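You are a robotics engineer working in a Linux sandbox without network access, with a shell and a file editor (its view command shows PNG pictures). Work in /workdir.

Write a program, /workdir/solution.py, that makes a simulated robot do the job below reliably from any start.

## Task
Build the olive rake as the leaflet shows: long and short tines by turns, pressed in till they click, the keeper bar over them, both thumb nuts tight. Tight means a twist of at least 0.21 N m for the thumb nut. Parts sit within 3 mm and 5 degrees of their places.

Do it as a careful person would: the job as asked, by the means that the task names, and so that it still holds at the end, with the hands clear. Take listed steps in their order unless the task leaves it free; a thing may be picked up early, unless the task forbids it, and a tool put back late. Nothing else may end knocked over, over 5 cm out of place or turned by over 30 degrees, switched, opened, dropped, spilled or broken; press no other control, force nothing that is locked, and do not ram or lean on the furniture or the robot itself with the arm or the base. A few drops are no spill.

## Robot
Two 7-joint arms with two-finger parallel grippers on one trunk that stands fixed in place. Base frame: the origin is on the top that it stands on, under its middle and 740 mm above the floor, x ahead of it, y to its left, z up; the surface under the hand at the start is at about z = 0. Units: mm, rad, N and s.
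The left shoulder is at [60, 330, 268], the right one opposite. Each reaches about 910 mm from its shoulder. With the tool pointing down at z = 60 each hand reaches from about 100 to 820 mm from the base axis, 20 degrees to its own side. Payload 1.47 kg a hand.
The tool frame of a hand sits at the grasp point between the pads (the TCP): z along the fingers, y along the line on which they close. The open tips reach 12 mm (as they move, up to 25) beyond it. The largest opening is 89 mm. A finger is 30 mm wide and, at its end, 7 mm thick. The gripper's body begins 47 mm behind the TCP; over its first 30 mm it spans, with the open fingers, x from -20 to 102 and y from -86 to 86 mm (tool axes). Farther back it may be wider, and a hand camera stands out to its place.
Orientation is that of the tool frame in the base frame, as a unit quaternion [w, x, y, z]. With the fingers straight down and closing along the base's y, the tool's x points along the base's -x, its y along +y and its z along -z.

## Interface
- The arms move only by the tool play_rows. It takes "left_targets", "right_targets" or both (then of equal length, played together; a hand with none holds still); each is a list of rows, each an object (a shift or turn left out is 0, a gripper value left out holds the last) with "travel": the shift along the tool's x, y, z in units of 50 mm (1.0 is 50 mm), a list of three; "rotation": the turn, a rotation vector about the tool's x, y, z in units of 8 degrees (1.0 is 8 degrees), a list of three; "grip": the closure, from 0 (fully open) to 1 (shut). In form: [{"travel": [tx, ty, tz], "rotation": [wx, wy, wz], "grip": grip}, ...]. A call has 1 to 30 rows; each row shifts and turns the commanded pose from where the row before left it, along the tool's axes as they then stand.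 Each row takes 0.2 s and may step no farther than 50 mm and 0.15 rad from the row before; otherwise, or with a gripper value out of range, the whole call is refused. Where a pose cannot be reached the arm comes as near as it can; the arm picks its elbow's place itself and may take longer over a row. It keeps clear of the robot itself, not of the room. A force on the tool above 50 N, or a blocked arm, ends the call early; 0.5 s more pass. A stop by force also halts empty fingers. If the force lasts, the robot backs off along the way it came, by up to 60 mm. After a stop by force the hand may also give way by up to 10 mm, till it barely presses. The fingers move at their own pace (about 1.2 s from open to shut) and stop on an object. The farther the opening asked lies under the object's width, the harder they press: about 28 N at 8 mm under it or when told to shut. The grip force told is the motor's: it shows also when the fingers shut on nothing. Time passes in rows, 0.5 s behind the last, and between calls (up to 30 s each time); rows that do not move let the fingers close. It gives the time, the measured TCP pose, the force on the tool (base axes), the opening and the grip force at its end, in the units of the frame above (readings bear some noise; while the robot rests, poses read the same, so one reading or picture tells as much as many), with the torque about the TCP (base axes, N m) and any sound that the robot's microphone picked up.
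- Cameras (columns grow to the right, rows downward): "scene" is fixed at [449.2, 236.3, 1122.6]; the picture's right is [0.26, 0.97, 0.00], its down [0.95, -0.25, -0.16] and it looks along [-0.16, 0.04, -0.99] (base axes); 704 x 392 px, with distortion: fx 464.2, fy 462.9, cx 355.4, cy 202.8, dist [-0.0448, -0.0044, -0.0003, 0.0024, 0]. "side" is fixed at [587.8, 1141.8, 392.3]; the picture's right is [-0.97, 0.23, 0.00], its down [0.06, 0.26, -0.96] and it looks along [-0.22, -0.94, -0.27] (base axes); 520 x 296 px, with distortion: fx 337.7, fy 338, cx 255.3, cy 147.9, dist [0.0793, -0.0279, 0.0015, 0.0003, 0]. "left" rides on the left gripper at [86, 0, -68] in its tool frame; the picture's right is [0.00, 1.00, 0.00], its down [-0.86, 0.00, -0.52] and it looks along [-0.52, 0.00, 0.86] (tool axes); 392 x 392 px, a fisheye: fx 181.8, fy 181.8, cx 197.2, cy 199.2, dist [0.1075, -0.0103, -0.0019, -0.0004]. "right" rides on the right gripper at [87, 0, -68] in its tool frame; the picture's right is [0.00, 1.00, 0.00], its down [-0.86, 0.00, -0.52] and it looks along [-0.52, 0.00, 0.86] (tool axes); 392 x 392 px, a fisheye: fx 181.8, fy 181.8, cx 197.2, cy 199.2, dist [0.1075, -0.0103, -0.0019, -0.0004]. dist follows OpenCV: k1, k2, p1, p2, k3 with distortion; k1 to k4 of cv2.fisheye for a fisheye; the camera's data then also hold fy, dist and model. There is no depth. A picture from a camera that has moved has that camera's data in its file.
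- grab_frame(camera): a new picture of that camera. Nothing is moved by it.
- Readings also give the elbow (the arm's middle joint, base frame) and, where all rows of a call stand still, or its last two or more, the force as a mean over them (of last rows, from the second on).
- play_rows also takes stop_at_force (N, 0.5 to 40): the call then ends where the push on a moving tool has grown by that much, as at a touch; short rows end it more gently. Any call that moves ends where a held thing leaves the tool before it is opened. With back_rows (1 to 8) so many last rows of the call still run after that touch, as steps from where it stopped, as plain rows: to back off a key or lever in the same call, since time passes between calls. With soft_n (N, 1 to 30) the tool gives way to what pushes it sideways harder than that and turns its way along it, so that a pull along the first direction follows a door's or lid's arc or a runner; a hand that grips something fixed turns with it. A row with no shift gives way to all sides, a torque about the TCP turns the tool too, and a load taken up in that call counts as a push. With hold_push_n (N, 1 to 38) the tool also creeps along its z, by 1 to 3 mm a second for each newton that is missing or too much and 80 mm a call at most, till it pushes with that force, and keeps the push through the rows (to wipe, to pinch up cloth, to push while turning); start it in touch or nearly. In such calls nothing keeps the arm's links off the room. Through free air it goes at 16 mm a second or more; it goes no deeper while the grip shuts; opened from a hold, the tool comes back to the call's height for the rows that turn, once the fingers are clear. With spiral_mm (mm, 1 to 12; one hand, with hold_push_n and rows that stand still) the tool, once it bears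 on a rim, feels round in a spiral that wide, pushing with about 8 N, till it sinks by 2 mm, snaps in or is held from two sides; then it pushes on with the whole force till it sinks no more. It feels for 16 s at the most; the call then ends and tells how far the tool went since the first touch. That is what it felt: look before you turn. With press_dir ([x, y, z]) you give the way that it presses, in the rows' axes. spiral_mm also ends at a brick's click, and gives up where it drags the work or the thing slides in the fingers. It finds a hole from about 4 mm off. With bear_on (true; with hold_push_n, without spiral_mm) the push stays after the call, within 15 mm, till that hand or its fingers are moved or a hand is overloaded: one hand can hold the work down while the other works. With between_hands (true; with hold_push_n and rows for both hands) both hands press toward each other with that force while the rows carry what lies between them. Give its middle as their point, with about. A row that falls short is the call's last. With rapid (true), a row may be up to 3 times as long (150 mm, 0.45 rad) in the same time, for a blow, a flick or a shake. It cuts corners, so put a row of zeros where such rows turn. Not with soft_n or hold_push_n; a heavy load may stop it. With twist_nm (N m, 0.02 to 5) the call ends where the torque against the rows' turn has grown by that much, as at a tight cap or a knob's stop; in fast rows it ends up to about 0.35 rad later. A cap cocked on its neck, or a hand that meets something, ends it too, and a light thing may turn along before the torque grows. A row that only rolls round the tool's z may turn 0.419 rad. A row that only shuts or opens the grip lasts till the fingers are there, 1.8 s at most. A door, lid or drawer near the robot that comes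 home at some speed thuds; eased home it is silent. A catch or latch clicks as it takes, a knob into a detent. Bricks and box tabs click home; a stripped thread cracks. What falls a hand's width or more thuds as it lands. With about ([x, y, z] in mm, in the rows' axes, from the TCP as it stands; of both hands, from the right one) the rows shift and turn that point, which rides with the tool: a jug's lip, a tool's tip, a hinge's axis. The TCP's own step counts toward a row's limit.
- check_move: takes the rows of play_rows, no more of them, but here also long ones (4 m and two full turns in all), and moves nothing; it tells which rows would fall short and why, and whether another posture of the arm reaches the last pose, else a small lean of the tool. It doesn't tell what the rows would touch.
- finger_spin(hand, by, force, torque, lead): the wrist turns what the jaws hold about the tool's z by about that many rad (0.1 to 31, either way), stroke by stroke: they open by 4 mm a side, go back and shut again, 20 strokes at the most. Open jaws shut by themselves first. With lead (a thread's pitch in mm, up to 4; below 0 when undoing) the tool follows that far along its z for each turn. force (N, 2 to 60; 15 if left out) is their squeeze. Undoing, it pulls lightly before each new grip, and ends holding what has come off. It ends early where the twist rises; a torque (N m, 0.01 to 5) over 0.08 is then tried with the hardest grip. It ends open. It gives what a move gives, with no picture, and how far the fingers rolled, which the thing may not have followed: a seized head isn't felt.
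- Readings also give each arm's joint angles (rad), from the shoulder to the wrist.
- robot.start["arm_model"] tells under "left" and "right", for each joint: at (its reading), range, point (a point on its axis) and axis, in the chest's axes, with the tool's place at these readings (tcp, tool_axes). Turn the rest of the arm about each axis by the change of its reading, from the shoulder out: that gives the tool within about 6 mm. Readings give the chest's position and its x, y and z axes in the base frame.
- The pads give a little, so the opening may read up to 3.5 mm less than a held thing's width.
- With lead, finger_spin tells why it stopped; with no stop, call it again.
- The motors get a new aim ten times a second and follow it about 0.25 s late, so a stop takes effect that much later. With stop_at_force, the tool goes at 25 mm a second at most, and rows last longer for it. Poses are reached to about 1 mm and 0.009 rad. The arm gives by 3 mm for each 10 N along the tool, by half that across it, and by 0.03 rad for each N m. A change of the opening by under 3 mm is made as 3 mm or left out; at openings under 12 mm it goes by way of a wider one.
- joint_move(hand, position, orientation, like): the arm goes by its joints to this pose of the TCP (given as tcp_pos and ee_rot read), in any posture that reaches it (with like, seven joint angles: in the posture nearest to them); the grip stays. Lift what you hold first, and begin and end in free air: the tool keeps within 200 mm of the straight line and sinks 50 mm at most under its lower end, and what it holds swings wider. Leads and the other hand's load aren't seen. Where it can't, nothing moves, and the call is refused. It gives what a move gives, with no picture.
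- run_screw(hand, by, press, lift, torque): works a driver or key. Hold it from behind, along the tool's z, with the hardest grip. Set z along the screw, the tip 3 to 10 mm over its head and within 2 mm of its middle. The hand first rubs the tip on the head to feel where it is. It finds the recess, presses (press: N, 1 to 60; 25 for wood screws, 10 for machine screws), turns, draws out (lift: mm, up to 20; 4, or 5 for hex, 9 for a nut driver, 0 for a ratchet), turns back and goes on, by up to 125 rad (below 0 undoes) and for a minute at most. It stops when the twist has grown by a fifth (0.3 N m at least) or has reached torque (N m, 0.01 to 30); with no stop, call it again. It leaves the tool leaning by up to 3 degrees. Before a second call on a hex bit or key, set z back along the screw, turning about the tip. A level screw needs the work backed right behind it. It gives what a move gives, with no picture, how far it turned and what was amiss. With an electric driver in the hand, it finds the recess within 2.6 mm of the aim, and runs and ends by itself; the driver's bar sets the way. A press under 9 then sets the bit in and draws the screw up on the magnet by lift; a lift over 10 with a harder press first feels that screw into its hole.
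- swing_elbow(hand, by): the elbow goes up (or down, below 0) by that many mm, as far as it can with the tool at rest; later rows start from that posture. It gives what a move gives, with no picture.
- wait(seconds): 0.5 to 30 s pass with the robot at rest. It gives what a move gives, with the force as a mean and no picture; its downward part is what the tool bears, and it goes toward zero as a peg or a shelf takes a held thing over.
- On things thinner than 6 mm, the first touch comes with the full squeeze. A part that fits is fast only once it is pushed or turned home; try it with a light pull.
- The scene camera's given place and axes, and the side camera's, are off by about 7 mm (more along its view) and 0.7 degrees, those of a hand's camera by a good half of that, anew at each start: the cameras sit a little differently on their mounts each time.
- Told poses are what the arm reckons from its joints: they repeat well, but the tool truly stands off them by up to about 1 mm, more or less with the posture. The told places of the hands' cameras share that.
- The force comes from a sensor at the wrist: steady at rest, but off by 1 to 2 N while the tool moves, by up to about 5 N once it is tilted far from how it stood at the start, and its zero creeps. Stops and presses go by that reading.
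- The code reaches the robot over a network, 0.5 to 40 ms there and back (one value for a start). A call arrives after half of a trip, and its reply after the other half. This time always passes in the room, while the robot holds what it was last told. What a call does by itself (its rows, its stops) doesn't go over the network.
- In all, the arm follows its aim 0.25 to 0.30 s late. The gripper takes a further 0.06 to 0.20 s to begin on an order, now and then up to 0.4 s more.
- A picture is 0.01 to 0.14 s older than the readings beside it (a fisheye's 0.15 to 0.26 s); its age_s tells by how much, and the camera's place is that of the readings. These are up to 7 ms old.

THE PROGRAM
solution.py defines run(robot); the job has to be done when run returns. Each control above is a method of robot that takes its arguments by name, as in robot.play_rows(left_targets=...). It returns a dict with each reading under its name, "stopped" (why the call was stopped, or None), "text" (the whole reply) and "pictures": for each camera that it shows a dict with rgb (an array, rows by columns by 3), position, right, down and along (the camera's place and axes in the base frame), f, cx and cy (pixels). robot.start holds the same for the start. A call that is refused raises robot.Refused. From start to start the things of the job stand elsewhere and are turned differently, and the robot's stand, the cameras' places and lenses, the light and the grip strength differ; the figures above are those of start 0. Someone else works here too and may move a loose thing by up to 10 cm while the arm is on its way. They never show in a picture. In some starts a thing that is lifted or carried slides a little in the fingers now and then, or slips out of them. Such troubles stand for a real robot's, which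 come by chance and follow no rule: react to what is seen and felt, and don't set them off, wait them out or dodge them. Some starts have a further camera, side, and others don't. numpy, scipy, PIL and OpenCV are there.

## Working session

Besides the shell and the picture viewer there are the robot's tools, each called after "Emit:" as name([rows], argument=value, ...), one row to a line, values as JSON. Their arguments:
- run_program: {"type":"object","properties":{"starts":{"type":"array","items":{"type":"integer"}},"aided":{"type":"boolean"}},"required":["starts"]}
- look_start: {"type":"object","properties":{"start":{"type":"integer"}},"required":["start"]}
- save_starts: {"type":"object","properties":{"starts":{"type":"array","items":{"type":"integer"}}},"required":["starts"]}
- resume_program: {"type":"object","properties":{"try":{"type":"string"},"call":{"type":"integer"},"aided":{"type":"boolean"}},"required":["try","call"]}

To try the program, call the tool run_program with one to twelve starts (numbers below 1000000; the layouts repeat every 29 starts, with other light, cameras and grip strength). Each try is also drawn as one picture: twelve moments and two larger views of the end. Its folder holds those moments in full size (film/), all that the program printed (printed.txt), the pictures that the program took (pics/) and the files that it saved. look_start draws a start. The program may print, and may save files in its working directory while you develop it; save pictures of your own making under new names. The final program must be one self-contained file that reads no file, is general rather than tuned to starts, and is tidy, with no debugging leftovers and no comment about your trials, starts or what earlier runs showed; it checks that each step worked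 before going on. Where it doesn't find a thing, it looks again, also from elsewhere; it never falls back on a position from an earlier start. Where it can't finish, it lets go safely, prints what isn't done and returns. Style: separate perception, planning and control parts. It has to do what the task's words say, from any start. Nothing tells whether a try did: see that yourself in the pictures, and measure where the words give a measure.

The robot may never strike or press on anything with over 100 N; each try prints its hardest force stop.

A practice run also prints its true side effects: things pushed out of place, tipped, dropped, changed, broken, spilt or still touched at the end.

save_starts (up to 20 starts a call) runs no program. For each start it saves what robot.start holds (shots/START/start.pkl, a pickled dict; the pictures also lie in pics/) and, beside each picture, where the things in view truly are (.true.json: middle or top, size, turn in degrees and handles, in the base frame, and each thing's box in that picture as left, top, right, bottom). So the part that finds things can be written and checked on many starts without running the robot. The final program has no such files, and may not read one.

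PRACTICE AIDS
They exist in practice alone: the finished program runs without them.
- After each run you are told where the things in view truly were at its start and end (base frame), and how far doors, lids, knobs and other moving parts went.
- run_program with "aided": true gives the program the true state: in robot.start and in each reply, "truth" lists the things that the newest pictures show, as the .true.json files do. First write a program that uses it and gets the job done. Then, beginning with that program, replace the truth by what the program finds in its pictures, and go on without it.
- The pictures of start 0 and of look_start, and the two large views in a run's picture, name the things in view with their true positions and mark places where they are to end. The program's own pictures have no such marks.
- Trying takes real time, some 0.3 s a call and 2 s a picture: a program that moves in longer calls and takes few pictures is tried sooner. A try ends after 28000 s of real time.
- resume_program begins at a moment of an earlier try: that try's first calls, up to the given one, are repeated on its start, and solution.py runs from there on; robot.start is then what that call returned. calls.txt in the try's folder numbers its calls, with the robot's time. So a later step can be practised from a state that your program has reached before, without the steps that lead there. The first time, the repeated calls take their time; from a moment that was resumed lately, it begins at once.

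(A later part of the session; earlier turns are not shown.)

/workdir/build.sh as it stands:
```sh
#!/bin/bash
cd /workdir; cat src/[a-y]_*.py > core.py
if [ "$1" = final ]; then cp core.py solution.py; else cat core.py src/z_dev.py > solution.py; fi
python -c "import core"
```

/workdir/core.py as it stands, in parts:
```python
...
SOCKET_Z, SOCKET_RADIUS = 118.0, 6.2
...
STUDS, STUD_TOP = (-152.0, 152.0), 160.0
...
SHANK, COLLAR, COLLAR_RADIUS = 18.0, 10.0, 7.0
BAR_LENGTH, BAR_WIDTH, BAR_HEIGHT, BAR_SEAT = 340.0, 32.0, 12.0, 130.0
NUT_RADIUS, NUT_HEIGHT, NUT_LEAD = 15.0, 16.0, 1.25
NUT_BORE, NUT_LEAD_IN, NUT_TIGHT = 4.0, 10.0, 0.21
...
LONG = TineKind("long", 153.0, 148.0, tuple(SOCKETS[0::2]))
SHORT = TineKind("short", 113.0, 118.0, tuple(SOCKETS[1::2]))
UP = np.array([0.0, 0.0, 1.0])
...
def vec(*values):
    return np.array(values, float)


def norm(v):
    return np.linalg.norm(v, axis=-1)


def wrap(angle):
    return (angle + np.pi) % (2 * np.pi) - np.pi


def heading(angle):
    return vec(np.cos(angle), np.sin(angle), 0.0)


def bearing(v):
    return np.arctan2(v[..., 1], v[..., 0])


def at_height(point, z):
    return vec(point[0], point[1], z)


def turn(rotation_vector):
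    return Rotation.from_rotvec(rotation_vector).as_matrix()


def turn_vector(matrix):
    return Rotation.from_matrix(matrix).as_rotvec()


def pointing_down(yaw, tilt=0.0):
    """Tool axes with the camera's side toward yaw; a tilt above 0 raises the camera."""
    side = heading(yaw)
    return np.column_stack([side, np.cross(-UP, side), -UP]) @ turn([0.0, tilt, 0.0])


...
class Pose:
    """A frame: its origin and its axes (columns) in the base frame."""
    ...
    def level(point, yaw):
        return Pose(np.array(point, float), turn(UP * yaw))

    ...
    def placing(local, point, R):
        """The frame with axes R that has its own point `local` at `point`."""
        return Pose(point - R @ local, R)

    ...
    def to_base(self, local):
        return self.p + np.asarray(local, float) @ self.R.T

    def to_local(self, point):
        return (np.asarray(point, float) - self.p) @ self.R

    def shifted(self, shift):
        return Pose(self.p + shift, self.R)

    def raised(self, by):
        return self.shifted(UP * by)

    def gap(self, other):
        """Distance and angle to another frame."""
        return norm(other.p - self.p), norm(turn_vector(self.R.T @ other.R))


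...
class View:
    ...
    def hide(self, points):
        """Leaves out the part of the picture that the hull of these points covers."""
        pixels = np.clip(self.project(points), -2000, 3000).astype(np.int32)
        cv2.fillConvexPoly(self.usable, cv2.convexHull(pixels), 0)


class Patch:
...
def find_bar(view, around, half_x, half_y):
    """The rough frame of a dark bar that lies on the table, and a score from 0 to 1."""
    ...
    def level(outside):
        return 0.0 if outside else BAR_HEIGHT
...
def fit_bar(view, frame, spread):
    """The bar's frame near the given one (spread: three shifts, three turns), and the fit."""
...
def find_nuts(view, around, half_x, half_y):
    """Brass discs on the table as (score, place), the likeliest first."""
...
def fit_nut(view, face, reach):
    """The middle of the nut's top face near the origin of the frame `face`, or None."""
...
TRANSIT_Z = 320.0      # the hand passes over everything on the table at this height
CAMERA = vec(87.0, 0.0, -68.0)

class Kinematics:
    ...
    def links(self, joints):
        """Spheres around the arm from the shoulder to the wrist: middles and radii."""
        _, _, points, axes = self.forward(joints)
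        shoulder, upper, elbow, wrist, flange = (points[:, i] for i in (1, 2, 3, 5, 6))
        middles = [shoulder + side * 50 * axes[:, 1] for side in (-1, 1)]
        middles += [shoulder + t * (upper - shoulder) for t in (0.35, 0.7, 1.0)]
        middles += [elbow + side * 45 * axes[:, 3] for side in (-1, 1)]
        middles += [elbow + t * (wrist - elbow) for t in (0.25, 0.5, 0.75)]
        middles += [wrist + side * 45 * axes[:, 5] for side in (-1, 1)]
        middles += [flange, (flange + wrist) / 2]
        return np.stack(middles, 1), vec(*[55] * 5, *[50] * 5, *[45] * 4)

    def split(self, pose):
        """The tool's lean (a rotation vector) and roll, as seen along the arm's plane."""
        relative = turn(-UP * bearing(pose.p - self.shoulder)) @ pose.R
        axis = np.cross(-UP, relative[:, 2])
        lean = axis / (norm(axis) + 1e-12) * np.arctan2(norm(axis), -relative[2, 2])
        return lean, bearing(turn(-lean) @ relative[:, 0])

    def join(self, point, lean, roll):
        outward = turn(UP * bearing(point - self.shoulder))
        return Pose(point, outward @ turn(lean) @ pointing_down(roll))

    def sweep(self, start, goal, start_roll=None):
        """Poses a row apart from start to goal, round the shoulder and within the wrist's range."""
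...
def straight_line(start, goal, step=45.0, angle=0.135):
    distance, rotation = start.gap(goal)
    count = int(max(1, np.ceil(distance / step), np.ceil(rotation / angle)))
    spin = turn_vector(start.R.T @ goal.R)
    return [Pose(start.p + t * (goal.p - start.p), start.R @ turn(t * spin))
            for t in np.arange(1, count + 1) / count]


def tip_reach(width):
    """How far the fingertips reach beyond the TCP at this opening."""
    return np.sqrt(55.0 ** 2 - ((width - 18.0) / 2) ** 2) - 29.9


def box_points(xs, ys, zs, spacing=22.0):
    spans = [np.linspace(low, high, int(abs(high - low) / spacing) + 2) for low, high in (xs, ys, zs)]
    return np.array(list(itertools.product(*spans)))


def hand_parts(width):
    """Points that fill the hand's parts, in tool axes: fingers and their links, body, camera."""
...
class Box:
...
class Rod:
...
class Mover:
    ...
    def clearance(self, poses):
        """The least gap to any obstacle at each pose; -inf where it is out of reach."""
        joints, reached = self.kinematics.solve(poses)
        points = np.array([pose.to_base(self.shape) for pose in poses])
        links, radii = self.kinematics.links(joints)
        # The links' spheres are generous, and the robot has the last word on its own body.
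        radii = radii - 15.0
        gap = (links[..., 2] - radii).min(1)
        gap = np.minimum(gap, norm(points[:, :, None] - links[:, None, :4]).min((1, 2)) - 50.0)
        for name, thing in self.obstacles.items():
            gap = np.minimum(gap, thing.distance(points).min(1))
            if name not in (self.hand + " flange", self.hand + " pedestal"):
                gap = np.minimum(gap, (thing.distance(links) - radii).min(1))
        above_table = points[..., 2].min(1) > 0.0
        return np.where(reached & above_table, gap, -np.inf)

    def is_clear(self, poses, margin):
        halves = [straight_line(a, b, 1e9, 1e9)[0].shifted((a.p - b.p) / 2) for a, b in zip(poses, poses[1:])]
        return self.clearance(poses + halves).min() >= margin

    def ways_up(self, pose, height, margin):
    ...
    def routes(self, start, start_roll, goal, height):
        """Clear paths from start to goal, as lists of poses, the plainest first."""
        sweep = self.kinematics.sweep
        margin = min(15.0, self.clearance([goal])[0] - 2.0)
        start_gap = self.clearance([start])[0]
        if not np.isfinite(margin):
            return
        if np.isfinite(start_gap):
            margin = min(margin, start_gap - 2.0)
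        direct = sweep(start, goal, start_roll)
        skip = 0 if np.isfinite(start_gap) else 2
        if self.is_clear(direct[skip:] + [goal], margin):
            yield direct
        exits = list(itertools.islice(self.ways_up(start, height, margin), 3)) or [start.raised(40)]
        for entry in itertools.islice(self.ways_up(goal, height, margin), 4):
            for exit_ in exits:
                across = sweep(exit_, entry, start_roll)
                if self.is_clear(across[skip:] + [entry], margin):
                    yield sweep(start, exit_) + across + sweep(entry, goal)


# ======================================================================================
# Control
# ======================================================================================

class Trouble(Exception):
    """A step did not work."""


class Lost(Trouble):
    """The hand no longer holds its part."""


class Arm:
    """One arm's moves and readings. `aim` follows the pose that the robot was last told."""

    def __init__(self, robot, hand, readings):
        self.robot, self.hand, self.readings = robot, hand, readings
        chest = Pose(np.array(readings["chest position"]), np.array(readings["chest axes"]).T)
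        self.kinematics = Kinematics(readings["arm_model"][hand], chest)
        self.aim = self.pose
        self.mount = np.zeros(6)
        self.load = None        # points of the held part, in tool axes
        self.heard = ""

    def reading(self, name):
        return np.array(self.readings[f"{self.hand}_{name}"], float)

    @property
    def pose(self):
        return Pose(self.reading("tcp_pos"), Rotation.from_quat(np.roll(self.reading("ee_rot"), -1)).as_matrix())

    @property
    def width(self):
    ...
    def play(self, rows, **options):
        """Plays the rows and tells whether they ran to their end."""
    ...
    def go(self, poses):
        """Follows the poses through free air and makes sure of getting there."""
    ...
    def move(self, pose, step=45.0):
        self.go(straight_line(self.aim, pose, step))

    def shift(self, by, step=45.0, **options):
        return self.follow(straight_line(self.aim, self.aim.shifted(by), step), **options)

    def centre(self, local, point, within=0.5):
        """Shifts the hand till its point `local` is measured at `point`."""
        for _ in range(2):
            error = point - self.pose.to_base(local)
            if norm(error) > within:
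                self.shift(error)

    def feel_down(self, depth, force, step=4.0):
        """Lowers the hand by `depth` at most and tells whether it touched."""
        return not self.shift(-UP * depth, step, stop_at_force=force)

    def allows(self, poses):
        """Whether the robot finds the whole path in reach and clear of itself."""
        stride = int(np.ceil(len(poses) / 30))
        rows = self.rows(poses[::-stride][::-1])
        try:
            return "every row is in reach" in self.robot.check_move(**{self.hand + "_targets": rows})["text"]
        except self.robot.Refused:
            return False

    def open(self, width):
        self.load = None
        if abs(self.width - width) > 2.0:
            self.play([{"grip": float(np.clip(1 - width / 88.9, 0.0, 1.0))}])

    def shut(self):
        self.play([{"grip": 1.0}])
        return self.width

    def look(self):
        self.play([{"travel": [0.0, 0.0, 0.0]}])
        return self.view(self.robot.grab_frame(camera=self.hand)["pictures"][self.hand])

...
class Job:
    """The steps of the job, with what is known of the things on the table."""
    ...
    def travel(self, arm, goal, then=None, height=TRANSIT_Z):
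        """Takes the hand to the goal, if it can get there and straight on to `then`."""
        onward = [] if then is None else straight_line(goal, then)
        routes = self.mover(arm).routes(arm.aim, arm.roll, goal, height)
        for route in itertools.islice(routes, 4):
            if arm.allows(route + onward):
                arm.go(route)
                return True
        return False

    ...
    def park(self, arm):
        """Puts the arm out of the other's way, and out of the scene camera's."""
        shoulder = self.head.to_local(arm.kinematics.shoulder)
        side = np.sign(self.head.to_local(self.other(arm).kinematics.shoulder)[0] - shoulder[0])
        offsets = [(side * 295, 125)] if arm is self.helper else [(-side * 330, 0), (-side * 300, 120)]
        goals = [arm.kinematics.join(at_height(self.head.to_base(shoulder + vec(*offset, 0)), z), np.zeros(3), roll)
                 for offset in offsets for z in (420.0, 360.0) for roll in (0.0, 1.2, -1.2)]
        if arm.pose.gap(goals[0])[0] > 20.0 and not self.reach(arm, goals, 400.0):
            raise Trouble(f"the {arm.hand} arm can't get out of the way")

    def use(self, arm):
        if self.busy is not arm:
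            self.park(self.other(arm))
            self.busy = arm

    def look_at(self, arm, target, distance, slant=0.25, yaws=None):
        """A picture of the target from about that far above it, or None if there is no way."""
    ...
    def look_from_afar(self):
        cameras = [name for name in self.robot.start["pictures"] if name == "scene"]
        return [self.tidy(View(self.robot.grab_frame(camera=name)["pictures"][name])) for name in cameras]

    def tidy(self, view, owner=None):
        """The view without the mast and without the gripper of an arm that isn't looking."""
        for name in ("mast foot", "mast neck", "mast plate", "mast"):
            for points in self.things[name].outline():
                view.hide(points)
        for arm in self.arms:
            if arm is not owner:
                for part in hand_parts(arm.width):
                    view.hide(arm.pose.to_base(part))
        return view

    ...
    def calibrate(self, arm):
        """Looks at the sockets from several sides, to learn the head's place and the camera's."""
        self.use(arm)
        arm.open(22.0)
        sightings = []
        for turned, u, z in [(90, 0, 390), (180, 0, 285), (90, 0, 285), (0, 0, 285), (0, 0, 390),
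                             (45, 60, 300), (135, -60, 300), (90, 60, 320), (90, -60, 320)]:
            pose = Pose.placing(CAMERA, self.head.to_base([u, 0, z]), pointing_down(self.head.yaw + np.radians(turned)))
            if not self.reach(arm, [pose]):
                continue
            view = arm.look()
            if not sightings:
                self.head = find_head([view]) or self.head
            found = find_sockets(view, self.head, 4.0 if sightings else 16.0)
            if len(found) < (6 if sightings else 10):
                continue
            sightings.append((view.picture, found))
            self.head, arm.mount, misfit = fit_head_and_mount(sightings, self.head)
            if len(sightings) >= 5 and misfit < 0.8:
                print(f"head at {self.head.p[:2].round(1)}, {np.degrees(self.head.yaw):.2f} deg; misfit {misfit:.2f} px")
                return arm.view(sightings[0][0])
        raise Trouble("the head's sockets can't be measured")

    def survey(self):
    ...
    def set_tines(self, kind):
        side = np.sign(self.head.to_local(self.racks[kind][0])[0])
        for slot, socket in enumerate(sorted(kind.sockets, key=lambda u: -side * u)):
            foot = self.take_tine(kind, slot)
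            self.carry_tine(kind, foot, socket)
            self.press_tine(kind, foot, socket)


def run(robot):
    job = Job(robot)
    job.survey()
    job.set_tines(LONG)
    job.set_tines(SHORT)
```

View /workdir/runs/016_start62/film.png

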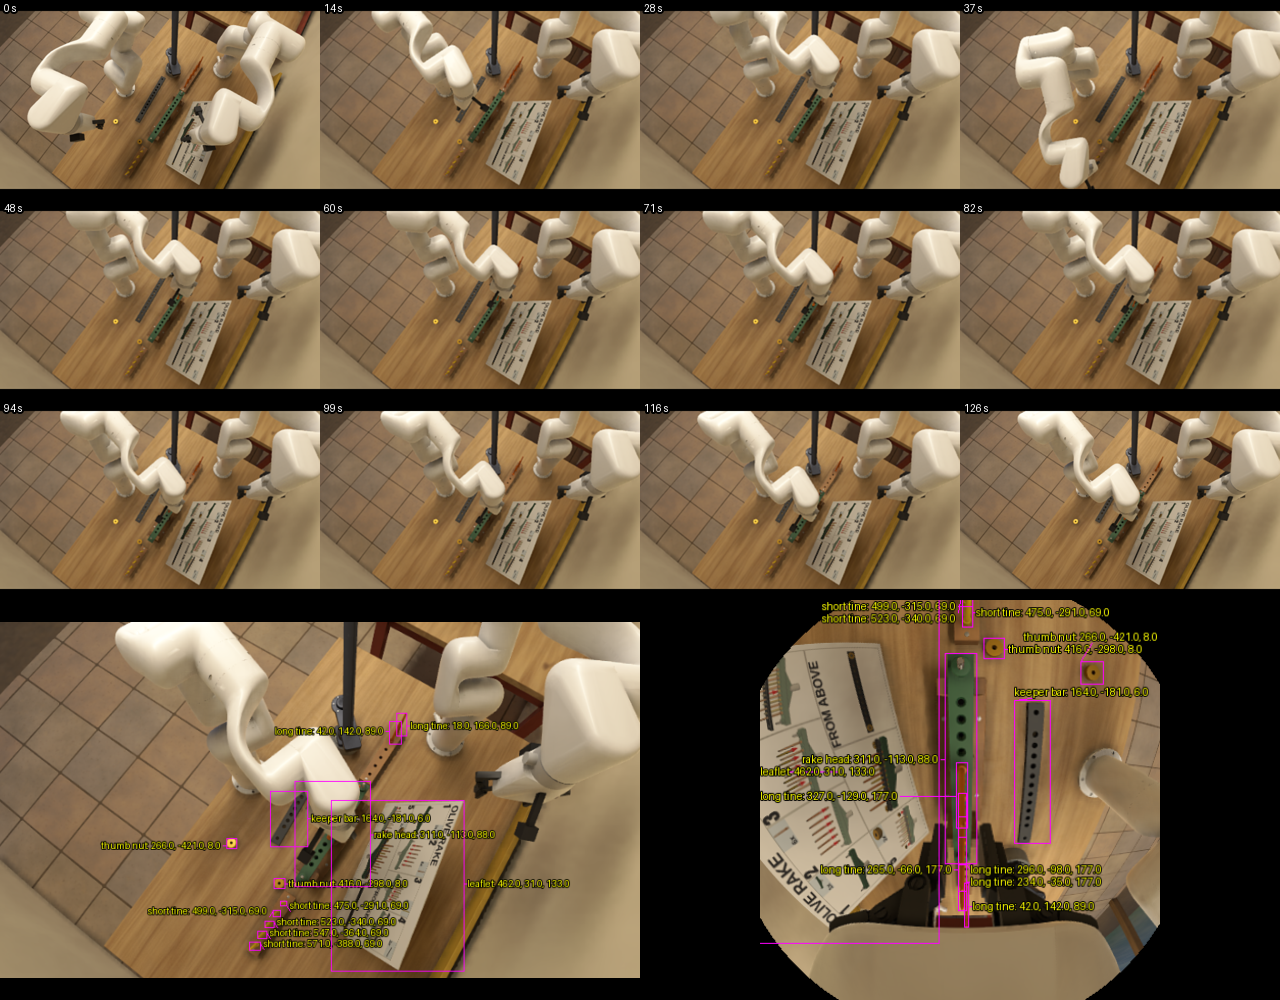

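```bash
cd /workdir && python - <<'E'
p='src/e_plan.py';s=open(p).read()
def rep(a,b):
    global s
    assert a in s,a
    s=s.replace(a,b)
rep("middles = [shoulder + side * 50 * axes[:, 1] for side in (-1, 1)]","middles = [shoulder + self.sense * out * axes[:, 1] for out in (-10, 65)]")
rep('''        """The tool's lean (a rotation vector) and roll, as seen along the arm's plane."""''','''        """The tool's lean (a rotation vector in its own axes) and its roll from the arm's plane."""''')
rep('''        return lean, bearing(turn(-lean) @ relative[:, 0])
''','''        return lean @ relative, bearing(turn(-lean) @ relative[:, 0])
''')
rep('''        outward = turn(UP * bearing(point - self.shoulder))
        return Pose(point, outward @ turn(lean) @ pointing_down(roll))
''','''        return Pose(point, pointing_down(bearing(point - self.shoulder) + roll) @ turn(lean))
''')
rep("norm(points[:, :, None] - links[:, None, :4]).min((1, 2)) - 50.0)","norm(points[:, :, None] - links[:, None, :5]).min((1, 2)) - 55.0)")
rep('''                    yield sweep(start, exit_) + across + sweep(entry, goal)

''','''                    yield sweep(start, exit_) + across + sweep(entry, goal)


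def resting(point, R, local, width, height):
    """The hand with its point `local` over `point` and its lowest fingertip at `height`."""
    pose = Pose.placing(local, point, R)
    return pose.raised(height - pose.to_base(np.vstack(hand_parts(width)[:4]))[:, 2].min())


def nut_holds(place, shoulder):
    """Ways to take a nut off the table by its rim, as (cost, pose)."""
    holds = []
    for tilt, roll in itertools.product((0, -14, 14, -27, 30, 45), range(-150, 151, 15)):
        R = pointing_down(bearing(place - shoulder) + np.radians(roll), np.radians(tilt))
        pad = vec(-np.clip(0.4 * tilt, -8, 8), 0.0, 20.0)
        cost = (20 + 0.3 * abs(tilt) if tilt else 0) + 0.02 * abs(roll)
        holds.append((cost, resting(place, R, pad, 2 * NUT_RADIUS, 3.0 if tilt else 5.5)))
    return holds


def bar_holds(bar, along, tilts):
    """Ways to take the bar by its sides, that far from its middle, as (cost, pose)."""
    holds = []
    for end, offset, tilt in itertools.product((0.0, np.pi), along, tilts):
        R = pointing_down(bar.yaw + end, np.radians(tilt))
        pad = vec(0.0, 0.0, tip_reach(BAR_WIDTH))
        cost = 0.5 * abs(tilt - tilts[0]) + 0.1 * abs(offset - along[0])
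        holds.append((cost, resting(bar.p + offset * heading(bar.yaw + end), R, pad, BAR_WIDTH, 1.5)))
    return holds


def backed_off(pose, by):
    return pose.shifted(-by * pose.R[:, 2])

''')
open(p,'w').write(s)
p='src/a_base.py';s=open(p).read()
rep('''    def shifted(self, shift):''','''    def within(self, frame):
        """This frame in another frame's axes."""
        return Pose(frame.to_local(self.p), frame.R.T @ self.R)

    def carrying(self, part):
        """Where a part is, whose frame is given in this frame's axes."""
        return Pose(self.to_base(part.p), self.R @ part.R)

    def carrier(self, part):
        """Where the carrier of a part stands, when the part is at this frame."""
        return Pose.placing(part.p, self.p, self.R @ part.R.T)

    def shifted(self, shift):''')
open(p,'w').write(s)
p='src/h_arm.py';s=open(p).read()
rep('''    def allows(self, poses):''','''    def roll_rows(self, angle, count, sink=0.0):
        """Rows that turn the hand clockwise about its own z and let it sink along it."""
        self.aim = Pose(self.aim.to_base([0.0, 0.0, sink]), self.aim.R @ turn(UP * angle))
        return [{"travel": [0.0, 0.0, sink / count / 50.0],
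                 "rotation": [0.0, 0.0, angle / count / np.radians(8.0)]}] * count

    def allows(self, poses):''')
rep('''[{"grip": float(np.clip(1 - width / 88.9, 0.0, 1.0))}]''','[grip_row(width)]')
rep('[{"grip": 1.0}]','[grip_row(0.0)]')
rep('''class Arm:''','''def grip_row(width):
    return {"grip": float(np.clip(1 - width / 88.9, 0.0, 1.0))}


class Arm:''')
open(p,'w').write(s)
p='src/j_job.py';s=open(p).read()
a=s.index("        shoulder = self.head.to_local(arm.kinematics.shoulder)\n        side");b=s.index("        if arm.pose.gap(goals[0])")
s=s[:a]+'''        shoulder = arm.kinematics.shoulder
        angles = np.radians((-165, -155) if arm is self.helper else (45, 65)) * np.sign(shoulder[1])
        goals = [arm.kinematics.join(at_height(shoulder + 320 * heading(angle), z), np.zeros(3), roll)
                 for angle in angles for z in (400.0, 340.0) for roll in (0.0, 1.2, -1.2)]
'''+s[b:]
rep('''[(90, 0, 390), (180, 0, 285), (90, 0, 285), (0, 0, 285), (0, 0, 390),
                             (45, 60, 300), (135, -60, 300), (90, 60, 320), (90, -60, 320)]''','''[(90, 0, 390), (180, -150, 285), (90, -110, 285), (90, 110, 285), (0, 150, 285),
                             (0, 0, 370), (45, 60, 300), (135, -60, 300), (90, 60, 320), (90, -60, 320)]''')
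rep("len(sightings) >= 5","len(sightings) >= 6")
rep("(6 if sightings else 10)","(5 if sightings else 10)")
rep('''                arm.go(route)
''','''                arm.go(route if arm.load is None else eased(arm.aim, route))
''')
rep('''        """The view without the mast and without the gripper of an arm that isn't looking."""
        for name in ("mast foot", "mast neck", "mast plate", "mast"):
            for points in self.things[name].outline():
                view.hide(points)
''','''        """The view without the mast, the head and the gripper of an arm that isn't looking."""
        for name in ("mast foot", "mast neck", "mast plate", "mast", "head", "set bar"):
            for points in self.things[name].outline() if name in self.things else []:
                view.hide(points)
''')
a=s.index("def run(robot)")
s=s[:a].rstrip()+"\n\n"
open(p,'w').write(s)
p='src/e_plan.py';s=open(p).read()
rep('''def tip_reach(width):''','''def eased(start, poses):
    """The same path in rows of half the length."""
    halves = [straight_line(a, b, a.gap(b)[0] / 2 + 1e-6, 1.0) for a, b in zip([start] + poses, poses)]
    return [pose for pair in halves for pose in pair]


def tip_reach(width):''')
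rep('''        halves = [straight_line(a, b, 1e9, 1e9)[0].shifted((a.p - b.p) / 2) for a, b in zip(poses, poses[1:])]
        return self.clearance(poses + halves).min() >= margin
''','''        return self.clearance(poses[:1] + eased(poses[0], poses[1:])).min() >= margin
''')
rep("[straight_line(a, b, a.gap(b)[0] / 2 + 1e-6, 1.0) for a, b in zip([start] + poses, poses)]\n    return [pose for pair in halves for pose in pair]","[Pose((a.p + b.p) / 2, a.R @ turn(turn_vector(a.R.T @ b.R) / 2))\n              for a, b in zip([start] + poses, poses)]\n    return [pose for pair in zip(halves, poses) for pose in pair]")
open(p,'w').write(s)
E
cat > src/k_loose.py <<'E'
    # ---- loose things on the table -----------------------------------------------------

    def table_views(self):
        """Pictures of the table from ever new places, each with the frame and extent it covers."""
        self.park(self.worker)
        for view in self.look_from_afar():
            yield view, self.head, 600, 380
        for u, n in [(-170, -170), (170, -170), (380, -130), (-380, -130), (0, -100), (250, 80), (-250, 80),
                     (330, -280), (-330, -280), (0, 100)]:
            target = self.head.to_base([u, n, 0])
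            view = self.look_at(self.worker, target, 400)
            if view is not None:
                yield view, Pose(target, self.head.R), 300, 300

    def on_free_table(self, point, margin):
        u, n, _ = self.head.to_local(point)
        fixed = [thing for name, thing in self.things.items() if name[0] != "loose"]
        return abs(u) < 640 and n > -385 and min(t.distance(at_height(point, 8.0)) for t in fixed) > margin

    def look_closely(self, place, distances):
        for distance in distances:
            view = self.look_at(self.worker, place, distance)
            if view is not None:
                yield view

    def approach(self, options, width, ignore):
        """Takes a hand to just above the best of the holds, given as (cost, arm, pose)."""
        ranked = []
        for arm in self.arms:
            own = [option for option in options if option[1] is arm]
            if own:
                mover = self.mover(arm, width, ignore=ignore)
                if arm is not self.busy:
                    mover.obstacles = {k: v for k, v in mover.obstacles.items() if k[0] != self.busy.hand}
                gaps = np.minimum(*(mover.clearance([backed_off(pose, by) for _, _, pose in own]) for by in (0, HOVER)))
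                ranked += [(cost - 1.5 * min(gap, 22.0), arm, pose) for (cost, _, pose), gap in zip(own, gaps) if gap > 3.0]
        ranked.sort(key=lambda option: option[0])
        for arm in dict.fromkeys(arm for _, arm, _ in ranked):
            self.use(arm)
            arm.open(width)
            for hold in [pose for _, owner, pose in ranked if owner is arm][:25]:
                if self.travel(arm, backed_off(hold, HOVER), hold):
                    return arm, hold
        raise Trouble("no hand can get at it")

    def pick(self, arm, hold, part, outline, widths):
        """Takes the thing whose frame is `part`, lifts it, and gives that frame in tool axes."""
        above = backed_off(hold, 18.0)
        arm.move(above, 25.0)
        arm.centre(np.zeros(3), above.p)
        arm.shift(hold.p - above.p, 4.0, stop_at_force=5.0)
        if arm.pose.gap(hold)[0] > 3.0 or not widths[0] < arm.shut() < widths[1]:
            arm.open(widths[1] + 10.0)
            arm.move(backed_off(hold, HOVER), 25.0)
            raise Trouble("it did not come between the fingers")
        held = part.within(arm.pose)
        held.p[1] = 0.0
        arm.load = held.to_base(outline)
        arm.shift(UP * 8.0, 4.0)
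        arm.shift(backed_off(hold, HOVER).p - hold.p, 12.0)
        return held

    def set_aside(self, arm, held, frames):
        """Puts the held thing down at one of these frames on the table, and gives that frame."""
        rests = [frame.carrier(held) for frame in frames]
        gaps = self.mover(arm).clearance([rest.raised(HOVER) for rest in rests])
        for frame, rest in itertools.islice(itertools.compress(zip(frames, rests), gaps > 25.0), 12):
            if self.travel(arm, rest.raised(HOVER), rest.raised(2.0)):
                arm.move(rest.raised(10.0), 20.0)
                arm.feel_down(14.0, 3.0, 3.0)
                arm.open(arm.width + 14.0)
                arm.shift(UP * HOVER, 25.0)
                return frame
        raise Trouble("there is no room to put it down")

    def free_places(self, near):
        """Places on the bare table where the working hand has room, the nearest first."""
        places = [self.head.to_base([u, n, 0]) for u in range(-300, 301, 40) for n in (-115, -150, -190, -240)]
        places = [p for p in places if 290 < norm(p - at_height(self.worker.kinematics.shoulder, 0)) < 520
                  and min(thing.distance(p + UP * 10) for thing in self.things.values()) > 60]
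        return sorted(places, key=lambda p: norm(p - near))

    # ---- keeper bar --------------------------------------------------------------------

    def find_loose_bar(self):
        for view, around, half_x, half_y in self.table_views():
            bar, score = find_bar(view, around, half_x, half_y)
            if score < 0.3 or not self.on_free_table(bar.p, 5.0):
                continue
            for close in self.look_closely(bar.p, (330, 400)):
                bar, fit = fit_bar(close, find_bar(close, bar, 40, 40)[0], [15, 8, 0, 0, 0, 0.05])
                print("bar", bar.p.round(1), np.degrees(bar.yaw).round(1), round(score, 2), round(fit, 2))
                if fit > 0.45:
                    self.note_nuts(close, bar, 300, 200)
                    return bar
        raise Trouble("the keeper bar is not to be seen")

    def note_nuts(self, view, around, half_x, half_y):
        """Keeps what looks like a nut in this view as something to stay clear of."""
        for name in [name for name in self.things if name[:2] == ("loose", "nut")]:
            del self.things[name]
        places = [p for score, p in find_nuts(view, around, half_x, half_y) if score > 0.35 and self.on_free_table(p, 8.0)]
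        for number, place in enumerate(places[:2]):
            self.things["loose", "nut", number] = Rod(place, place + UP * 2.0, NUT_RADIUS + 2.0)

    def bar_seats(self, held, height):
        """The hand's poses that have the bar over the head at this height, for either way round."""
        return [Pose.level(at_height(self.head.p, height), self.head.yaw + end).carrier(held) for end in (0.0, np.pi)]

    def take_bar(self):
        """Takes the bar by one end, after moving it into the open if need be."""
        outline = box_points((-170, 170), (-16, 16), (0, BAR_HEIGHT), 34.0)
        for _ in range(4):
            bar = self.find_loose_bar()
            self.things["loose", "bar"] = Box(bar, (-170, 170), (-16, 16), (0, BAR_HEIGHT))
            options = [(cost, self.worker, pose) for cost, pose in bar_holds(bar, [150.0], (-15, -22, -28))]
            ends = [pose for _, _, pose in options]
            options += [(40 + cost + 15 * (arm is self.helper), arm, pose) for arm in self.arms
                        for cost, pose in bar_holds(bar, [0.0, 50.0, -50.0, 100.0, -100.0, 145.0, -145.0], (0, -14, 14, -27, 30))]
            arm, hold = self.approach(options, 50.0, [("loose", "bar")])
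            seen, fit = fit_bar(arm.look(), bar, [12, 8, 0, 0, 0, 0.04])
            print("  hover", seen.p.round(1), np.degrees(seen.yaw).round(1), round(fit, 2))
            if fit < 0.45:
                continue
            at_end = any(hold is pose for pose in ends)
            hold = seen.carrying(hold.within(bar))
            if hold.R[:, 0] @ seen.R[:, 0] < 0:
                seen = Pose.level(seen.p, seen.yaw + np.pi)
            held = self.pick(arm, hold, seen, outline, (27.0, 36.0))
            del self.things["loose", "bar"]
            if at_end:
                return held
            self.set_aside(arm, held, [Pose.level(p, self.head.yaw + end) for p in self.free_places(bar.p)
                                       for end in (0.0, np.pi)])
        raise Trouble("the keeper bar can't be taken")

    def set_bar(self):
        arm, held = self.worker, self.take_bar()
        clear = SOCKET_Z - SHANK + LONG.length + 22.0
        print("held", held.p.round(1), np.degrees(turn_vector(held.R @ turn([np.pi, 0, 0]))).round(2))
        for number, (above, seat) in enumerate(zip(self.bar_seats(held, clear), self.bar_seats(held, BAR_SEAT))):
            if self.travel(arm, above, seat, 335.0):
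                break
        else:
            raise Trouble("there is no way for the keeper bar to the head")
        seen, fit = fit_bar(arm.look(), arm.pose.carrying(held), [4, 2, 3, 0.01, 0.04, 0.02])
        s = seen.within(arm.pose)
        print("seen", s.p.round(1), np.degrees(turn_vector(s.R @ turn([np.pi, 0, 0]))).round(2), round(fit, 2))
        arm.move(self.bar_seats(held, clear - 14.0)[number], 10.0)
        arm.centre(held.p, at_height(self.head.p, clear - 14.0))
        for _ in range(4):
            arm.feel_down(arm.pose.to_base(held.p)[2] - BAR_SEAT + 5.0, 4.0, 5.0)
            print("bar at", arm.pose.to_base(held.p).round(1), arm.reading("wrist_force"), arm.reading("moment"))
            arm.look()
            if arm.pose.to_base(held.p)[2] < BAR_SEAT + 3.0:
                break
        else:
            raise Trouble("the bar does not go down")
        arm.open(46.0)
        arm.shift(self.head.R[:, 0] * np.sign(self.head.to_local(arm.aim.p)[0]) * 10.0 + UP * 30.0, 15.0)
        arm.shift(UP * 130.0)
        self.things["set bar"] = Box(self.head, (-170, 170), (-16, 16), (BAR_SEAT, BAR_SEAT + BAR_HEIGHT))

    # ---- thumb nuts --------------------------------------------------------------------

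    def find_loose_nut(self, hint=None):
        def candidates():
            if hint is not None:
                yield hint
            for view, around, half_x, half_y in self.table_views():
                found = [(score, p) for score, p in find_nuts(view, around, half_x, half_y) if self.on_free_table(p, 5.0)]
                print("  nuts?", [(round(s, 2), p[:2].round().tolist()) for s, p in found[:3]])
                yield from [p for score, p in found[:2] if score > 0.25]

        for place in candidates():
            for view in itertools.islice(self.look_closely(place, (220, 290, 380)), 1):
                nut = fit_nut(view, Pose.level(at_height(place, NUT_HEIGHT), 0.0), 30.0)
                if nut is not None:
                    self.note_nuts(view, Pose.level(place, 0.0), 150, 150)
                    return at_height(nut, 0.0)
        raise Trouble("a thumb nut is not to be seen")

    def take_nut(self):
        """Takes a nut from straight above, after moving it into the open if need be."""
        outline = np.array([NUT_RADIUS * heading(a) + UP * z for a in np.arange(8) * np.pi / 4 for z in (0, NUT_HEIGHT)])
        hint = None
        for _ in range(5):
            place, hint = self.find_loose_nut(hint), None
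            itself = [name for name, thing in self.things.items() if name[0] == "loose" and thing.distance(place) < 0]
            options = [(cost + 35 * (arm is self.helper), arm, pose) for arm in self.arms
                       for cost, pose in nut_holds(place, arm.kinematics.shoulder)]
            arm, hold = self.approach(options, 44.0, itself)
            nut = fit_nut(arm.look(), Pose.level(at_height(place, NUT_HEIGHT), 0.0), 12.0)
            print("nut", place.round(1), nut, arm.hand, np.degrees(np.r_[arm.kinematics.split(hold)]).round())
            if nut is None:
                continue
            nut = at_height(nut, 0.0)
            held = self.pick(arm, hold.shifted(nut - place), Pose.level(nut, hold.yaw), outline, (25.0, 34.0))
            for name in itself:
                del self.things[name]
            if arm is self.worker and hold.R[2, 2] < -0.999:
                return held
            hint = self.set_aside(arm, held, [Pose.level(p, bearing(p - arm.kinematics.shoulder) + roll)
                                              for p in self.free_places(place) for roll in (0.0, 1.5, -1.5)]).p
        raise Trouble("a thumb nut can't be taken")

    def start_nut(self, u, held):
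        """Sets the held nut on the stud's plain end."""
        arm = self.worker
        top = Pose.level(self.head.to_base([u, 0, STUD_TOP]), self.head.yaw + (0.0 if u > 0 else np.pi))
        if not self.travel(arm, Pose(top.carrier(held).p + UP * 30.0, pointing_down(top.yaw)), height=335.0):
            raise Trouble("there is no way for the thumb nut to its stud")
        face = fit_nut(arm.look(), arm.pose.carrying(held).raised(NUT_HEIGHT), 10.0)
        if face is None:
            raise Trouble("the thumb nut is not to be seen in the fingers")
        bottom = arm.pose.to_local(face - UP * NUT_HEIGHT)
        print("  in hand", held.p.round(1), bottom.round(1))
        arm.shift(top.p + UP * 5.0 - arm.pose.to_base(bottom), 15.0)
        arm.centre(bottom, top.p + UP * 5.0)
        arm.feel_down(5.0 + NUT_LEAD_IN + 5.0, 3.0, 2.0)
        depth = STUD_TOP - arm.pose.to_base(bottom)[2]
        print("  depth", round(depth, 1), arm.reading("wrist_force"))
        if depth < 6.0:
            raise Trouble("the thumb nut missed its stud")
        return top

    def tighten_nut(self, top):
        """Turns the nut down in quarter turns, between the tines, till it is tight."""
        arm, stroke, floor = self.worker, np.pi / 2, 174.0
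        idle = arm.reading("moment")[2]

        def twist():
            return arm.reading("moment")[2] - idle

        def regrip(height):
            arm.load = None
            arm.play([grip_row(39.0)] + arm.roll_rows(-wrap(top.yaw + stroke / 2 - arm.aim.yaw), 4))
            goal = Pose(at_height(top.p, height), pointing_down(top.yaw + stroke / 2))
            rows = arm.rows([goal]) if arm.aim.gap(goal)[0] > 0.01 else []
            arm.aim = goal
            arm.play(rows + [grip_row(0.0)])
            if not 25.0 < arm.width < 34.0:
                raise Trouble("the thumb nut is gone from its stud")

        height = STUD_TOP - NUT_LEAD_IN + 30.5
        arm.play(arm.roll_rows(stroke / 2, 4, 1.0))
        best = 0.0
        for count in range(40):
            height = max(floor, height - NUT_LEAD / 4)
            regrip(height)
            if best == 0.0 and arm.play(arm.roll_rows(stroke, 9), twist_nm=0.12) and twist() < 0.1:
                continue
            best = max(best, twist(), 0.01)
            seen = [round(twist(), 2)]
            while best < 0.33 and wrap(arm.aim.yaw - top.yaw) > -stroke / 2:
                arm.play(arm.roll_rows(0.09, 1))
                best = max(best, twist())
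                seen.append(round(twist(), 2))
            print("  stroke", count, np.array(seen).tolist())
            if best >= 0.33:
                break
        arm.open(42.0)
        arm.move(Pose(arm.aim.p, pointing_down(top.yaw)))
        arm.move(Pose(at_height(arm.aim.p, TRANSIT_Z), arm.aim.R))
        if best < 0.33:
            raise Trouble("the thumb nut does not get tight")

    def set_nut(self, u):
        self.tighten_nut(self.start_nut(u, self.take_nut()))


def run(robot):
    job = Job(robot)
    job.survey()
    job.set_tines(LONG)
    job.set_tines(SHORT)
    job.set_bar()
    for u in STUDS:
        job.set_nut(u)
    job.park(job.worker)
E
sed -i 's/^CAMERA = vec(87.0, 0.0, -68.0)/HOVER = 45.0           # the hand waits this far behind a hold, for a last look\nCAMERA = vec(87.0, 0.0, -68.0)/' src/e_plan.py; ./build.sh; python -m pyflakes core.py 2>&1 | head
```

```text
python3.13: No module named pyflakes
```

Emit:
run_program(starts=[87,88,89,91], aided=true)

```text
start 87: the program ran to its end; ended at 0 s after 0 calls; force stops 0; side effects: none; picture: runs/017_start87/film.png
truly, at the start (base frame, mm): keeper bar middle [462.0, 499.0, 6.0], turned -111.0 degrees; long tine middle [661.0, 477.0, 89.0], turned -135.0 degrees; long tine middle [637.0, 453.0, 89.0], turned -135.0 degrees; long tine middle [613.0, 429.0, 89.0], turned -135.0 degrees; long tine middle [589.0, 405.0, 89.0], turned -135.0 degrees; long tine middle [565.0, 381.0, 89.0], turned -135.0 degrees; long tine middle [541.0, 357.0, 89.0], turned -135.0 degrees; short tine middle [204.0, 20.0, 69.0], turned -135.0 degrees; short tine middle [180.0, -4.0, 69.0], turned -135.0 degrees; short tine middle [156.0, -28.0, 69.0], turned -135.0 degrees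; short tine middle [132.0, -52.0, 69.0], turned -135.0 degrees; short tine middle [107.0, -76.0, 69.0], turned -135.0 degrees; thumb nut middle [179.0, 355.0, 8.0], turned 128.0 degrees; thumb nut middle [115.0, 111.0, 8.0], turned -156.0 degrees; rake head middle [382.0, 184.0, 88.0], turned -135.0 degrees; leaflet middle [547.0, 100.0, 133.0], turned -132.0 degrees
truly, at the end (base frame, mm): keeper bar middle [462.0, 499.0, 6.0], turned -111.0 degrees; long tine middle [661.0, 477.0, 89.0], turned -135.0 degrees; long tine middle [637.0, 453.0, 89.0], turned -135.0 degrees; long tine middle [613.0, 429.0, 89.0], turned -135.0 degrees; long tine middle [589.0, 405.0, 89.0], turned -135.0 degrees; long tine middle [565.0, 381.0, 89.0], turned -135.0 degrees; long tine middle [541.0, 357.0, 89.0], turned -135.0 degrees; short tine middle [204.0, 20.0, 69.0], turned -135.0 degrees; short tine middle [180.0, -4.0, 69.0], turned -135.0 degrees; short tine middle [156.0, -28.0, 69.0], turned -135.0 degrees; short tine middle [132.0, -52.0, 69.0], turned -135.0 degrees; short tine middle [107.0, -76.0, 69.0], turned -135.0 degrees; thumb nut middle [179.0, 355.0, 8.0], turned 128.0 degrees; thumb nut middle [115.0, 111.0, 8.0], turned -156.0 degrees; rake head middle [382.0, 184.0, 88.0], turned -135.0 degrees; leaflet middle [547.0, 100.0, 133.0], turned -132.0 degrees
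Traceback (most recent call last):
  File "solution.py", line 1445, in run
    try: _run(W())
         ~~~~^^^^^
  File "solution.py", line 1408, in run
    job.survey()
    ~~~~~~~~~~^^
  File "solution.py", line 1051, in survey
    self.calibrate(arm)
    ~~~~~~~~~~~~~~^^^^^
  File "solution.py", line 1027, in calibrate
    self.use(arm)
    ~~~~~~~~^^^^^
  File "solution.py", line 975, in use
    self.park(self.other(arm))
    ~~~~~~~~~^^^^^^^^^^^^^^^^^
  File "solution.py", line 971, in park
    raise Trouble(f"the {arm.hand} arm can't get out of the way")
<run_path>.Trouble: the right arm can't get out of the way

real 6 s

start 88: the program ran to its end; ended at 0 s after 0 calls; force stops 0; side effects: none; picture: runs/017_start88/film.png
truly, at the start (base frame, mm): keeper bar middle [259.0, 383.0, 6.0], turned 42.0 degrees; long tine middle [590.0, 407.0, 89.0], turned -135.0 degrees; long tine middle [566.0, 383.0, 89.0], turned -135.0 degrees; long tine middle [542.0, 359.0, 89.0], turned -135.0 degrees; long tine middle [518.0, 335.0, 89.0], turned -135.0 degrees; long tine middle [494.0, 311.0, 89.0], turned -135.0 degrees; long tine middle [470.0, 287.0, 89.0], turned -135.0 degrees; short tine middle [133.0, -51.0, 69.0], turned -135.0 degrees; short tine middle [109.0, -75.0, 69.0], turned -135.0 degrees; short tine middle [85.0, -99.0, 69.0], turned -135.0 degrees; short tine middle [61.0, -123.0, 69.0], turned -135.0 degrees; short tine middle [37.0, -147.0, 69.0], turned -135.0 degrees; thumb nut middle [53.0, 81.0, 8.0], turned -151.0 degrees; thumb nut middle [-83.0, 67.0, 8.0], turned 15.0 degrees; rake head middle [311.0, 113.0, 88.0], turned -135.0 degrees; leaflet middle [593.0, 8.0, 133.0], turned -136.0 degrees
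truly, at the end (base frame, mm): keeper bar middle [259.0, 383.0, 6.0], turned 42.0 degrees; long tine middle [590.0, 407.0, 89.0], turned -135.0 degrees; long tine middle [566.0, 383.0, 89.0], turned -135.0 degrees; long tine middle [542.0, 359.0, 89.0], turned -135.0 degrees; long tine middle [518.0, 335.0, 89.0], turned -135.0 degrees; long tine middle [494.0, 311.0, 89.0], turned -135.0 degrees; long tine middle [470.0, 287.0, 89.0], turned -135.0 degrees; short tine middle [133.0, -51.0, 69.0], turned -135.0 degrees; short tine middle [109.0, -75.0, 69.0], turned -135.0 degrees; short tine middle [85.0, -99.0, 69.0], turned -135.0 degrees; short tine middle [61.0, -123.0, 69.0], turned -135.0 degrees; short tine middle [37.0, -147.0, 69.0], turned -135.0 degrees; thumb nut middle [53.0, 81.0, 8.0], turned -151.0 degrees; thumb nut middle [-83.0, 67.0, 8.0], turned 15.0 degrees; rake head middle [311.0, 113.0, 88.0], turned -135.0 degrees; leaflet middle [593.0, 8.0, 133.0], turned -136.0 degrees
Traceback (most recent call last):
  File "solution.py", line 1445, in run
    try: _run(W())
         ~~~~^^^^^
  File "solution.py", line 1408, in run
    job.survey()
    ~~~~~~~~~~^^
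  File "solution.py", line 1051, in survey
    self.calibrate(arm)
    ~~~~~~~~~~~~~~^^^^^
  File "solution.py", line 1027, in calibrate
    self.use(arm)
    ~~~~~~~~^^^^^
  File "solution.py", line 975, in use
    self.park(self.other(arm))
    ~~~~~~~~~^^^^^^^^^^^^^^^^^
  File "solution.py", line 971, in park
    raise Trouble(f"the {arm.hand} arm can't get out of the way")
<run_path>.Trouble: the right arm can't get out of the way

real 1 s

start 89: the program ran to its end; ended at 0 s after 0 calls; force stops 0; side effects: none; picture: runs/017_start89/film.png
truly, at the start (base frame, mm): keeper bar middle [156.0, -216.0, 6.0], turned 136.0 degrees; long tine middle [88.0, 95.0, 89.0], turned -45.0 degrees; long tine middle [112.0, 71.0, 89.0], turned -45.0 degrees; long tine middle [136.0, 47.0, 89.0], turned -45.0 degrees; long tine middle [161.0, 23.0, 89.0], turned -45.0 degrees; long tine middle [185.0, -1.0, 89.0], turned -45.0 degrees; long tine middle [209.0, -25.0, 89.0], turned -45.0 degrees; short tine middle [546.0, -362.0, 69.0], turned -45.0 degrees; short tine middle [570.0, -386.0, 69.0], turned -45.0 degrees; short tine middle [594.0, -410.0, 69.0], turned -45.0 degrees; short tine middle [618.0, -434.0, 69.0], turned -45.0 degrees; short tine middle [642.0, -458.0, 69.0], turned -45.0 degrees; thumb nut middle [390.0, -468.0, 8.0], turned -109.0 degrees; thumb nut middle [467.0, -503.0, 8.0], turned -179.0 degrees; rake head middle [382.0, -184.0, 88.0], turned -45.0 degrees; leaflet middle [506.0, 33.0, 133.0], turned -47.0 degrees
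truly, at the end (base frame, mm): keeper bar middle [156.0, -216.0, 6.0], turned 136.0 degrees; long tine middle [88.0, 95.0, 89.0], turned -45.0 degrees; long tine middle [112.0, 71.0, 89.0], turned -45.0 degrees; long tine middle [136.0, 47.0, 89.0], turned -45.0 degrees; long tine middle [161.0, 23.0, 89.0], turned -45.0 degrees; long tine middle [185.0, -1.0, 89.0], turned -45.0 degrees; long tine middle [209.0, -25.0, 89.0], turned -45.0 degrees; short tine middle [546.0, -362.0, 69.0], turned -45.0 degrees; short tine middle [570.0, -386.0, 69.0], turned -45.0 degrees; short tine middle [594.0, -410.0, 69.0], turned -45.0 degrees; short tine middle [618.0, -434.0, 69.0], turned -45.0 degrees; short tine middle [642.0, -458.0, 69.0], turned -45.0 degrees; thumb nut middle [390.0, -468.0, 8.0], turned -109.0 degrees; thumb nut middle [467.0, -503.0, 8.0], turned -179.0 degrees; rake head middle [382.0, -184.0, 88.0], turned -45.0 degrees; leaflet middle [506.0, 33.0, 133.0], turned -47.0 degrees
Traceback (most recent call last):
  File "solution.py", line 1445, in run
    try: _run(W())
         ~~~~^^^^^
  File "solution.py", line 1408, in run
    job.survey()
    ~~~~~~~~~~^^
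  File "solution.py", line 1051, in survey
    self.calibrate(arm)
    ~~~~~~~~~~~~~~^^^^^
  File "solution.py", line 1027, in calibrate
    self.use(arm)
    ~~~~~~~~^^^^^
  File "solution.py", line 975, in use
    self.park(self.other(arm))
    ~~~~~~~~~^^^^^^^^^^^^^^^^^
  File "solution.py", line 971, in park
    raise Trouble(f"the {arm.hand} arm can't get out of the way")
<run_path>.Trouble: the left arm can't get out of the way

real 6 s

start 91: the program ran to its end; ended at 0 s after 0 calls; force stops 0; side effects: none; picture: runs/017_start91/film.png
truly, at the start (base frame, mm): keeper bar middle [164.0, -181.0, 6.0], turned -40.0 degrees; long tine middle [18.0, 166.0, 89.0], turned -45.0 degrees; long tine middle [42.0, 142.0, 89.0], turned -45.0 degrees; long tine middle [66.0, 118.0, 89.0], turned -45.0 degrees; long tine middle [90.0, 94.0, 89.0], turned -45.0 degrees; long tine middle [114.0, 70.0, 89.0], turned -45.0 degrees; long tine middle [138.0, 46.0, 89.0], turned -45.0 degrees; short tine middle [475.0, -291.0, 69.0], turned -45.0 degrees; short tine middle [499.0, -315.0, 69.0], turned -45.0 degrees; short tine middle [523.0, -339.0, 69.0], turned -45.0 degrees; short tine middle [547.0, -363.0, 69.0], turned -45.0 degrees; short tine middle [571.0, -387.0, 69.0], turned -45.0 degrees; thumb nut middle [416.0, -298.0, 8.0], turned 169.0 degrees; thumb nut middle [266.0, -421.0, 8.0], turned -67.0 degrees; leaflet middle [462.0, 31.0, 133.0], turned -37.0 degrees; rake head middle [311.0, -113.0, 88.0], turned -45.0 degrees
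truly, at the end (base frame, mm): keeper bar middle [164.0, -181.0, 6.0], turned -40.0 degrees; long tine middle [18.0, 166.0, 89.0], turned -45.0 degrees; long tine middle [42.0, 142.0, 89.0], turned -45.0 degrees; long tine middle [66.0, 118.0, 89.0], turned -45.0 degrees; long tine middle [90.0, 94.0, 89.0], turned -45.0 degrees; long tine middle [114.0, 70.0, 89.0], turned -45.0 degrees; long tine middle [138.0, 46.0, 89.0], turned -45.0 degrees; short tine middle [475.0, -291.0, 69.0], turned -45.0 degrees; short tine middle [499.0, -315.0, 69.0], turned -45.0 degrees; short tine middle [523.0, -339.0, 69.0], turned -45.0 degrees; short tine middle [547.0, -363.0, 69.0], turned -45.0 degrees; short tine middle [571.0, -387.0, 69.0], turned -45.0 degrees; thumb nut middle [416.0, -298.0, 8.0], turned 169.0 degrees; thumb nut middle [266.0, -421.0, 8.0], turned -67.0 degrees; leaflet middle [462.0, 31.0, 133.0], turned -37.0 degrees; rake head middle [311.0, -113.0, 88.0], turned -45.0 degrees
Traceback (most recent call last):
  File "solution.py", line 1445, in run
    try: _run(W())
         ~~~~^^^^^
  File "solution.py", line 1408, in run
    job.survey()
    ~~~~~~~~~~^^
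  File "solution.py", line 1051, in survey
    self.calibrate(arm)
    ~~~~~~~~~~~~~~^^^^^
  File "solution.py", line 1027, in calibrate
    self.use(arm)
    ~~~~~~~~^^^^^
  File "solution.py", line 975, in use
    self.park(self.other(arm))
    ~~~~~~~~~^^^^^^^^^^^^^^^^^
  File "solution.py", line 971, in park
    raise Trouble(f"the {arm.hand} arm can't get out of the way")
<run_path>.Trouble: the left arm can't get out of the way

real 1 s
```

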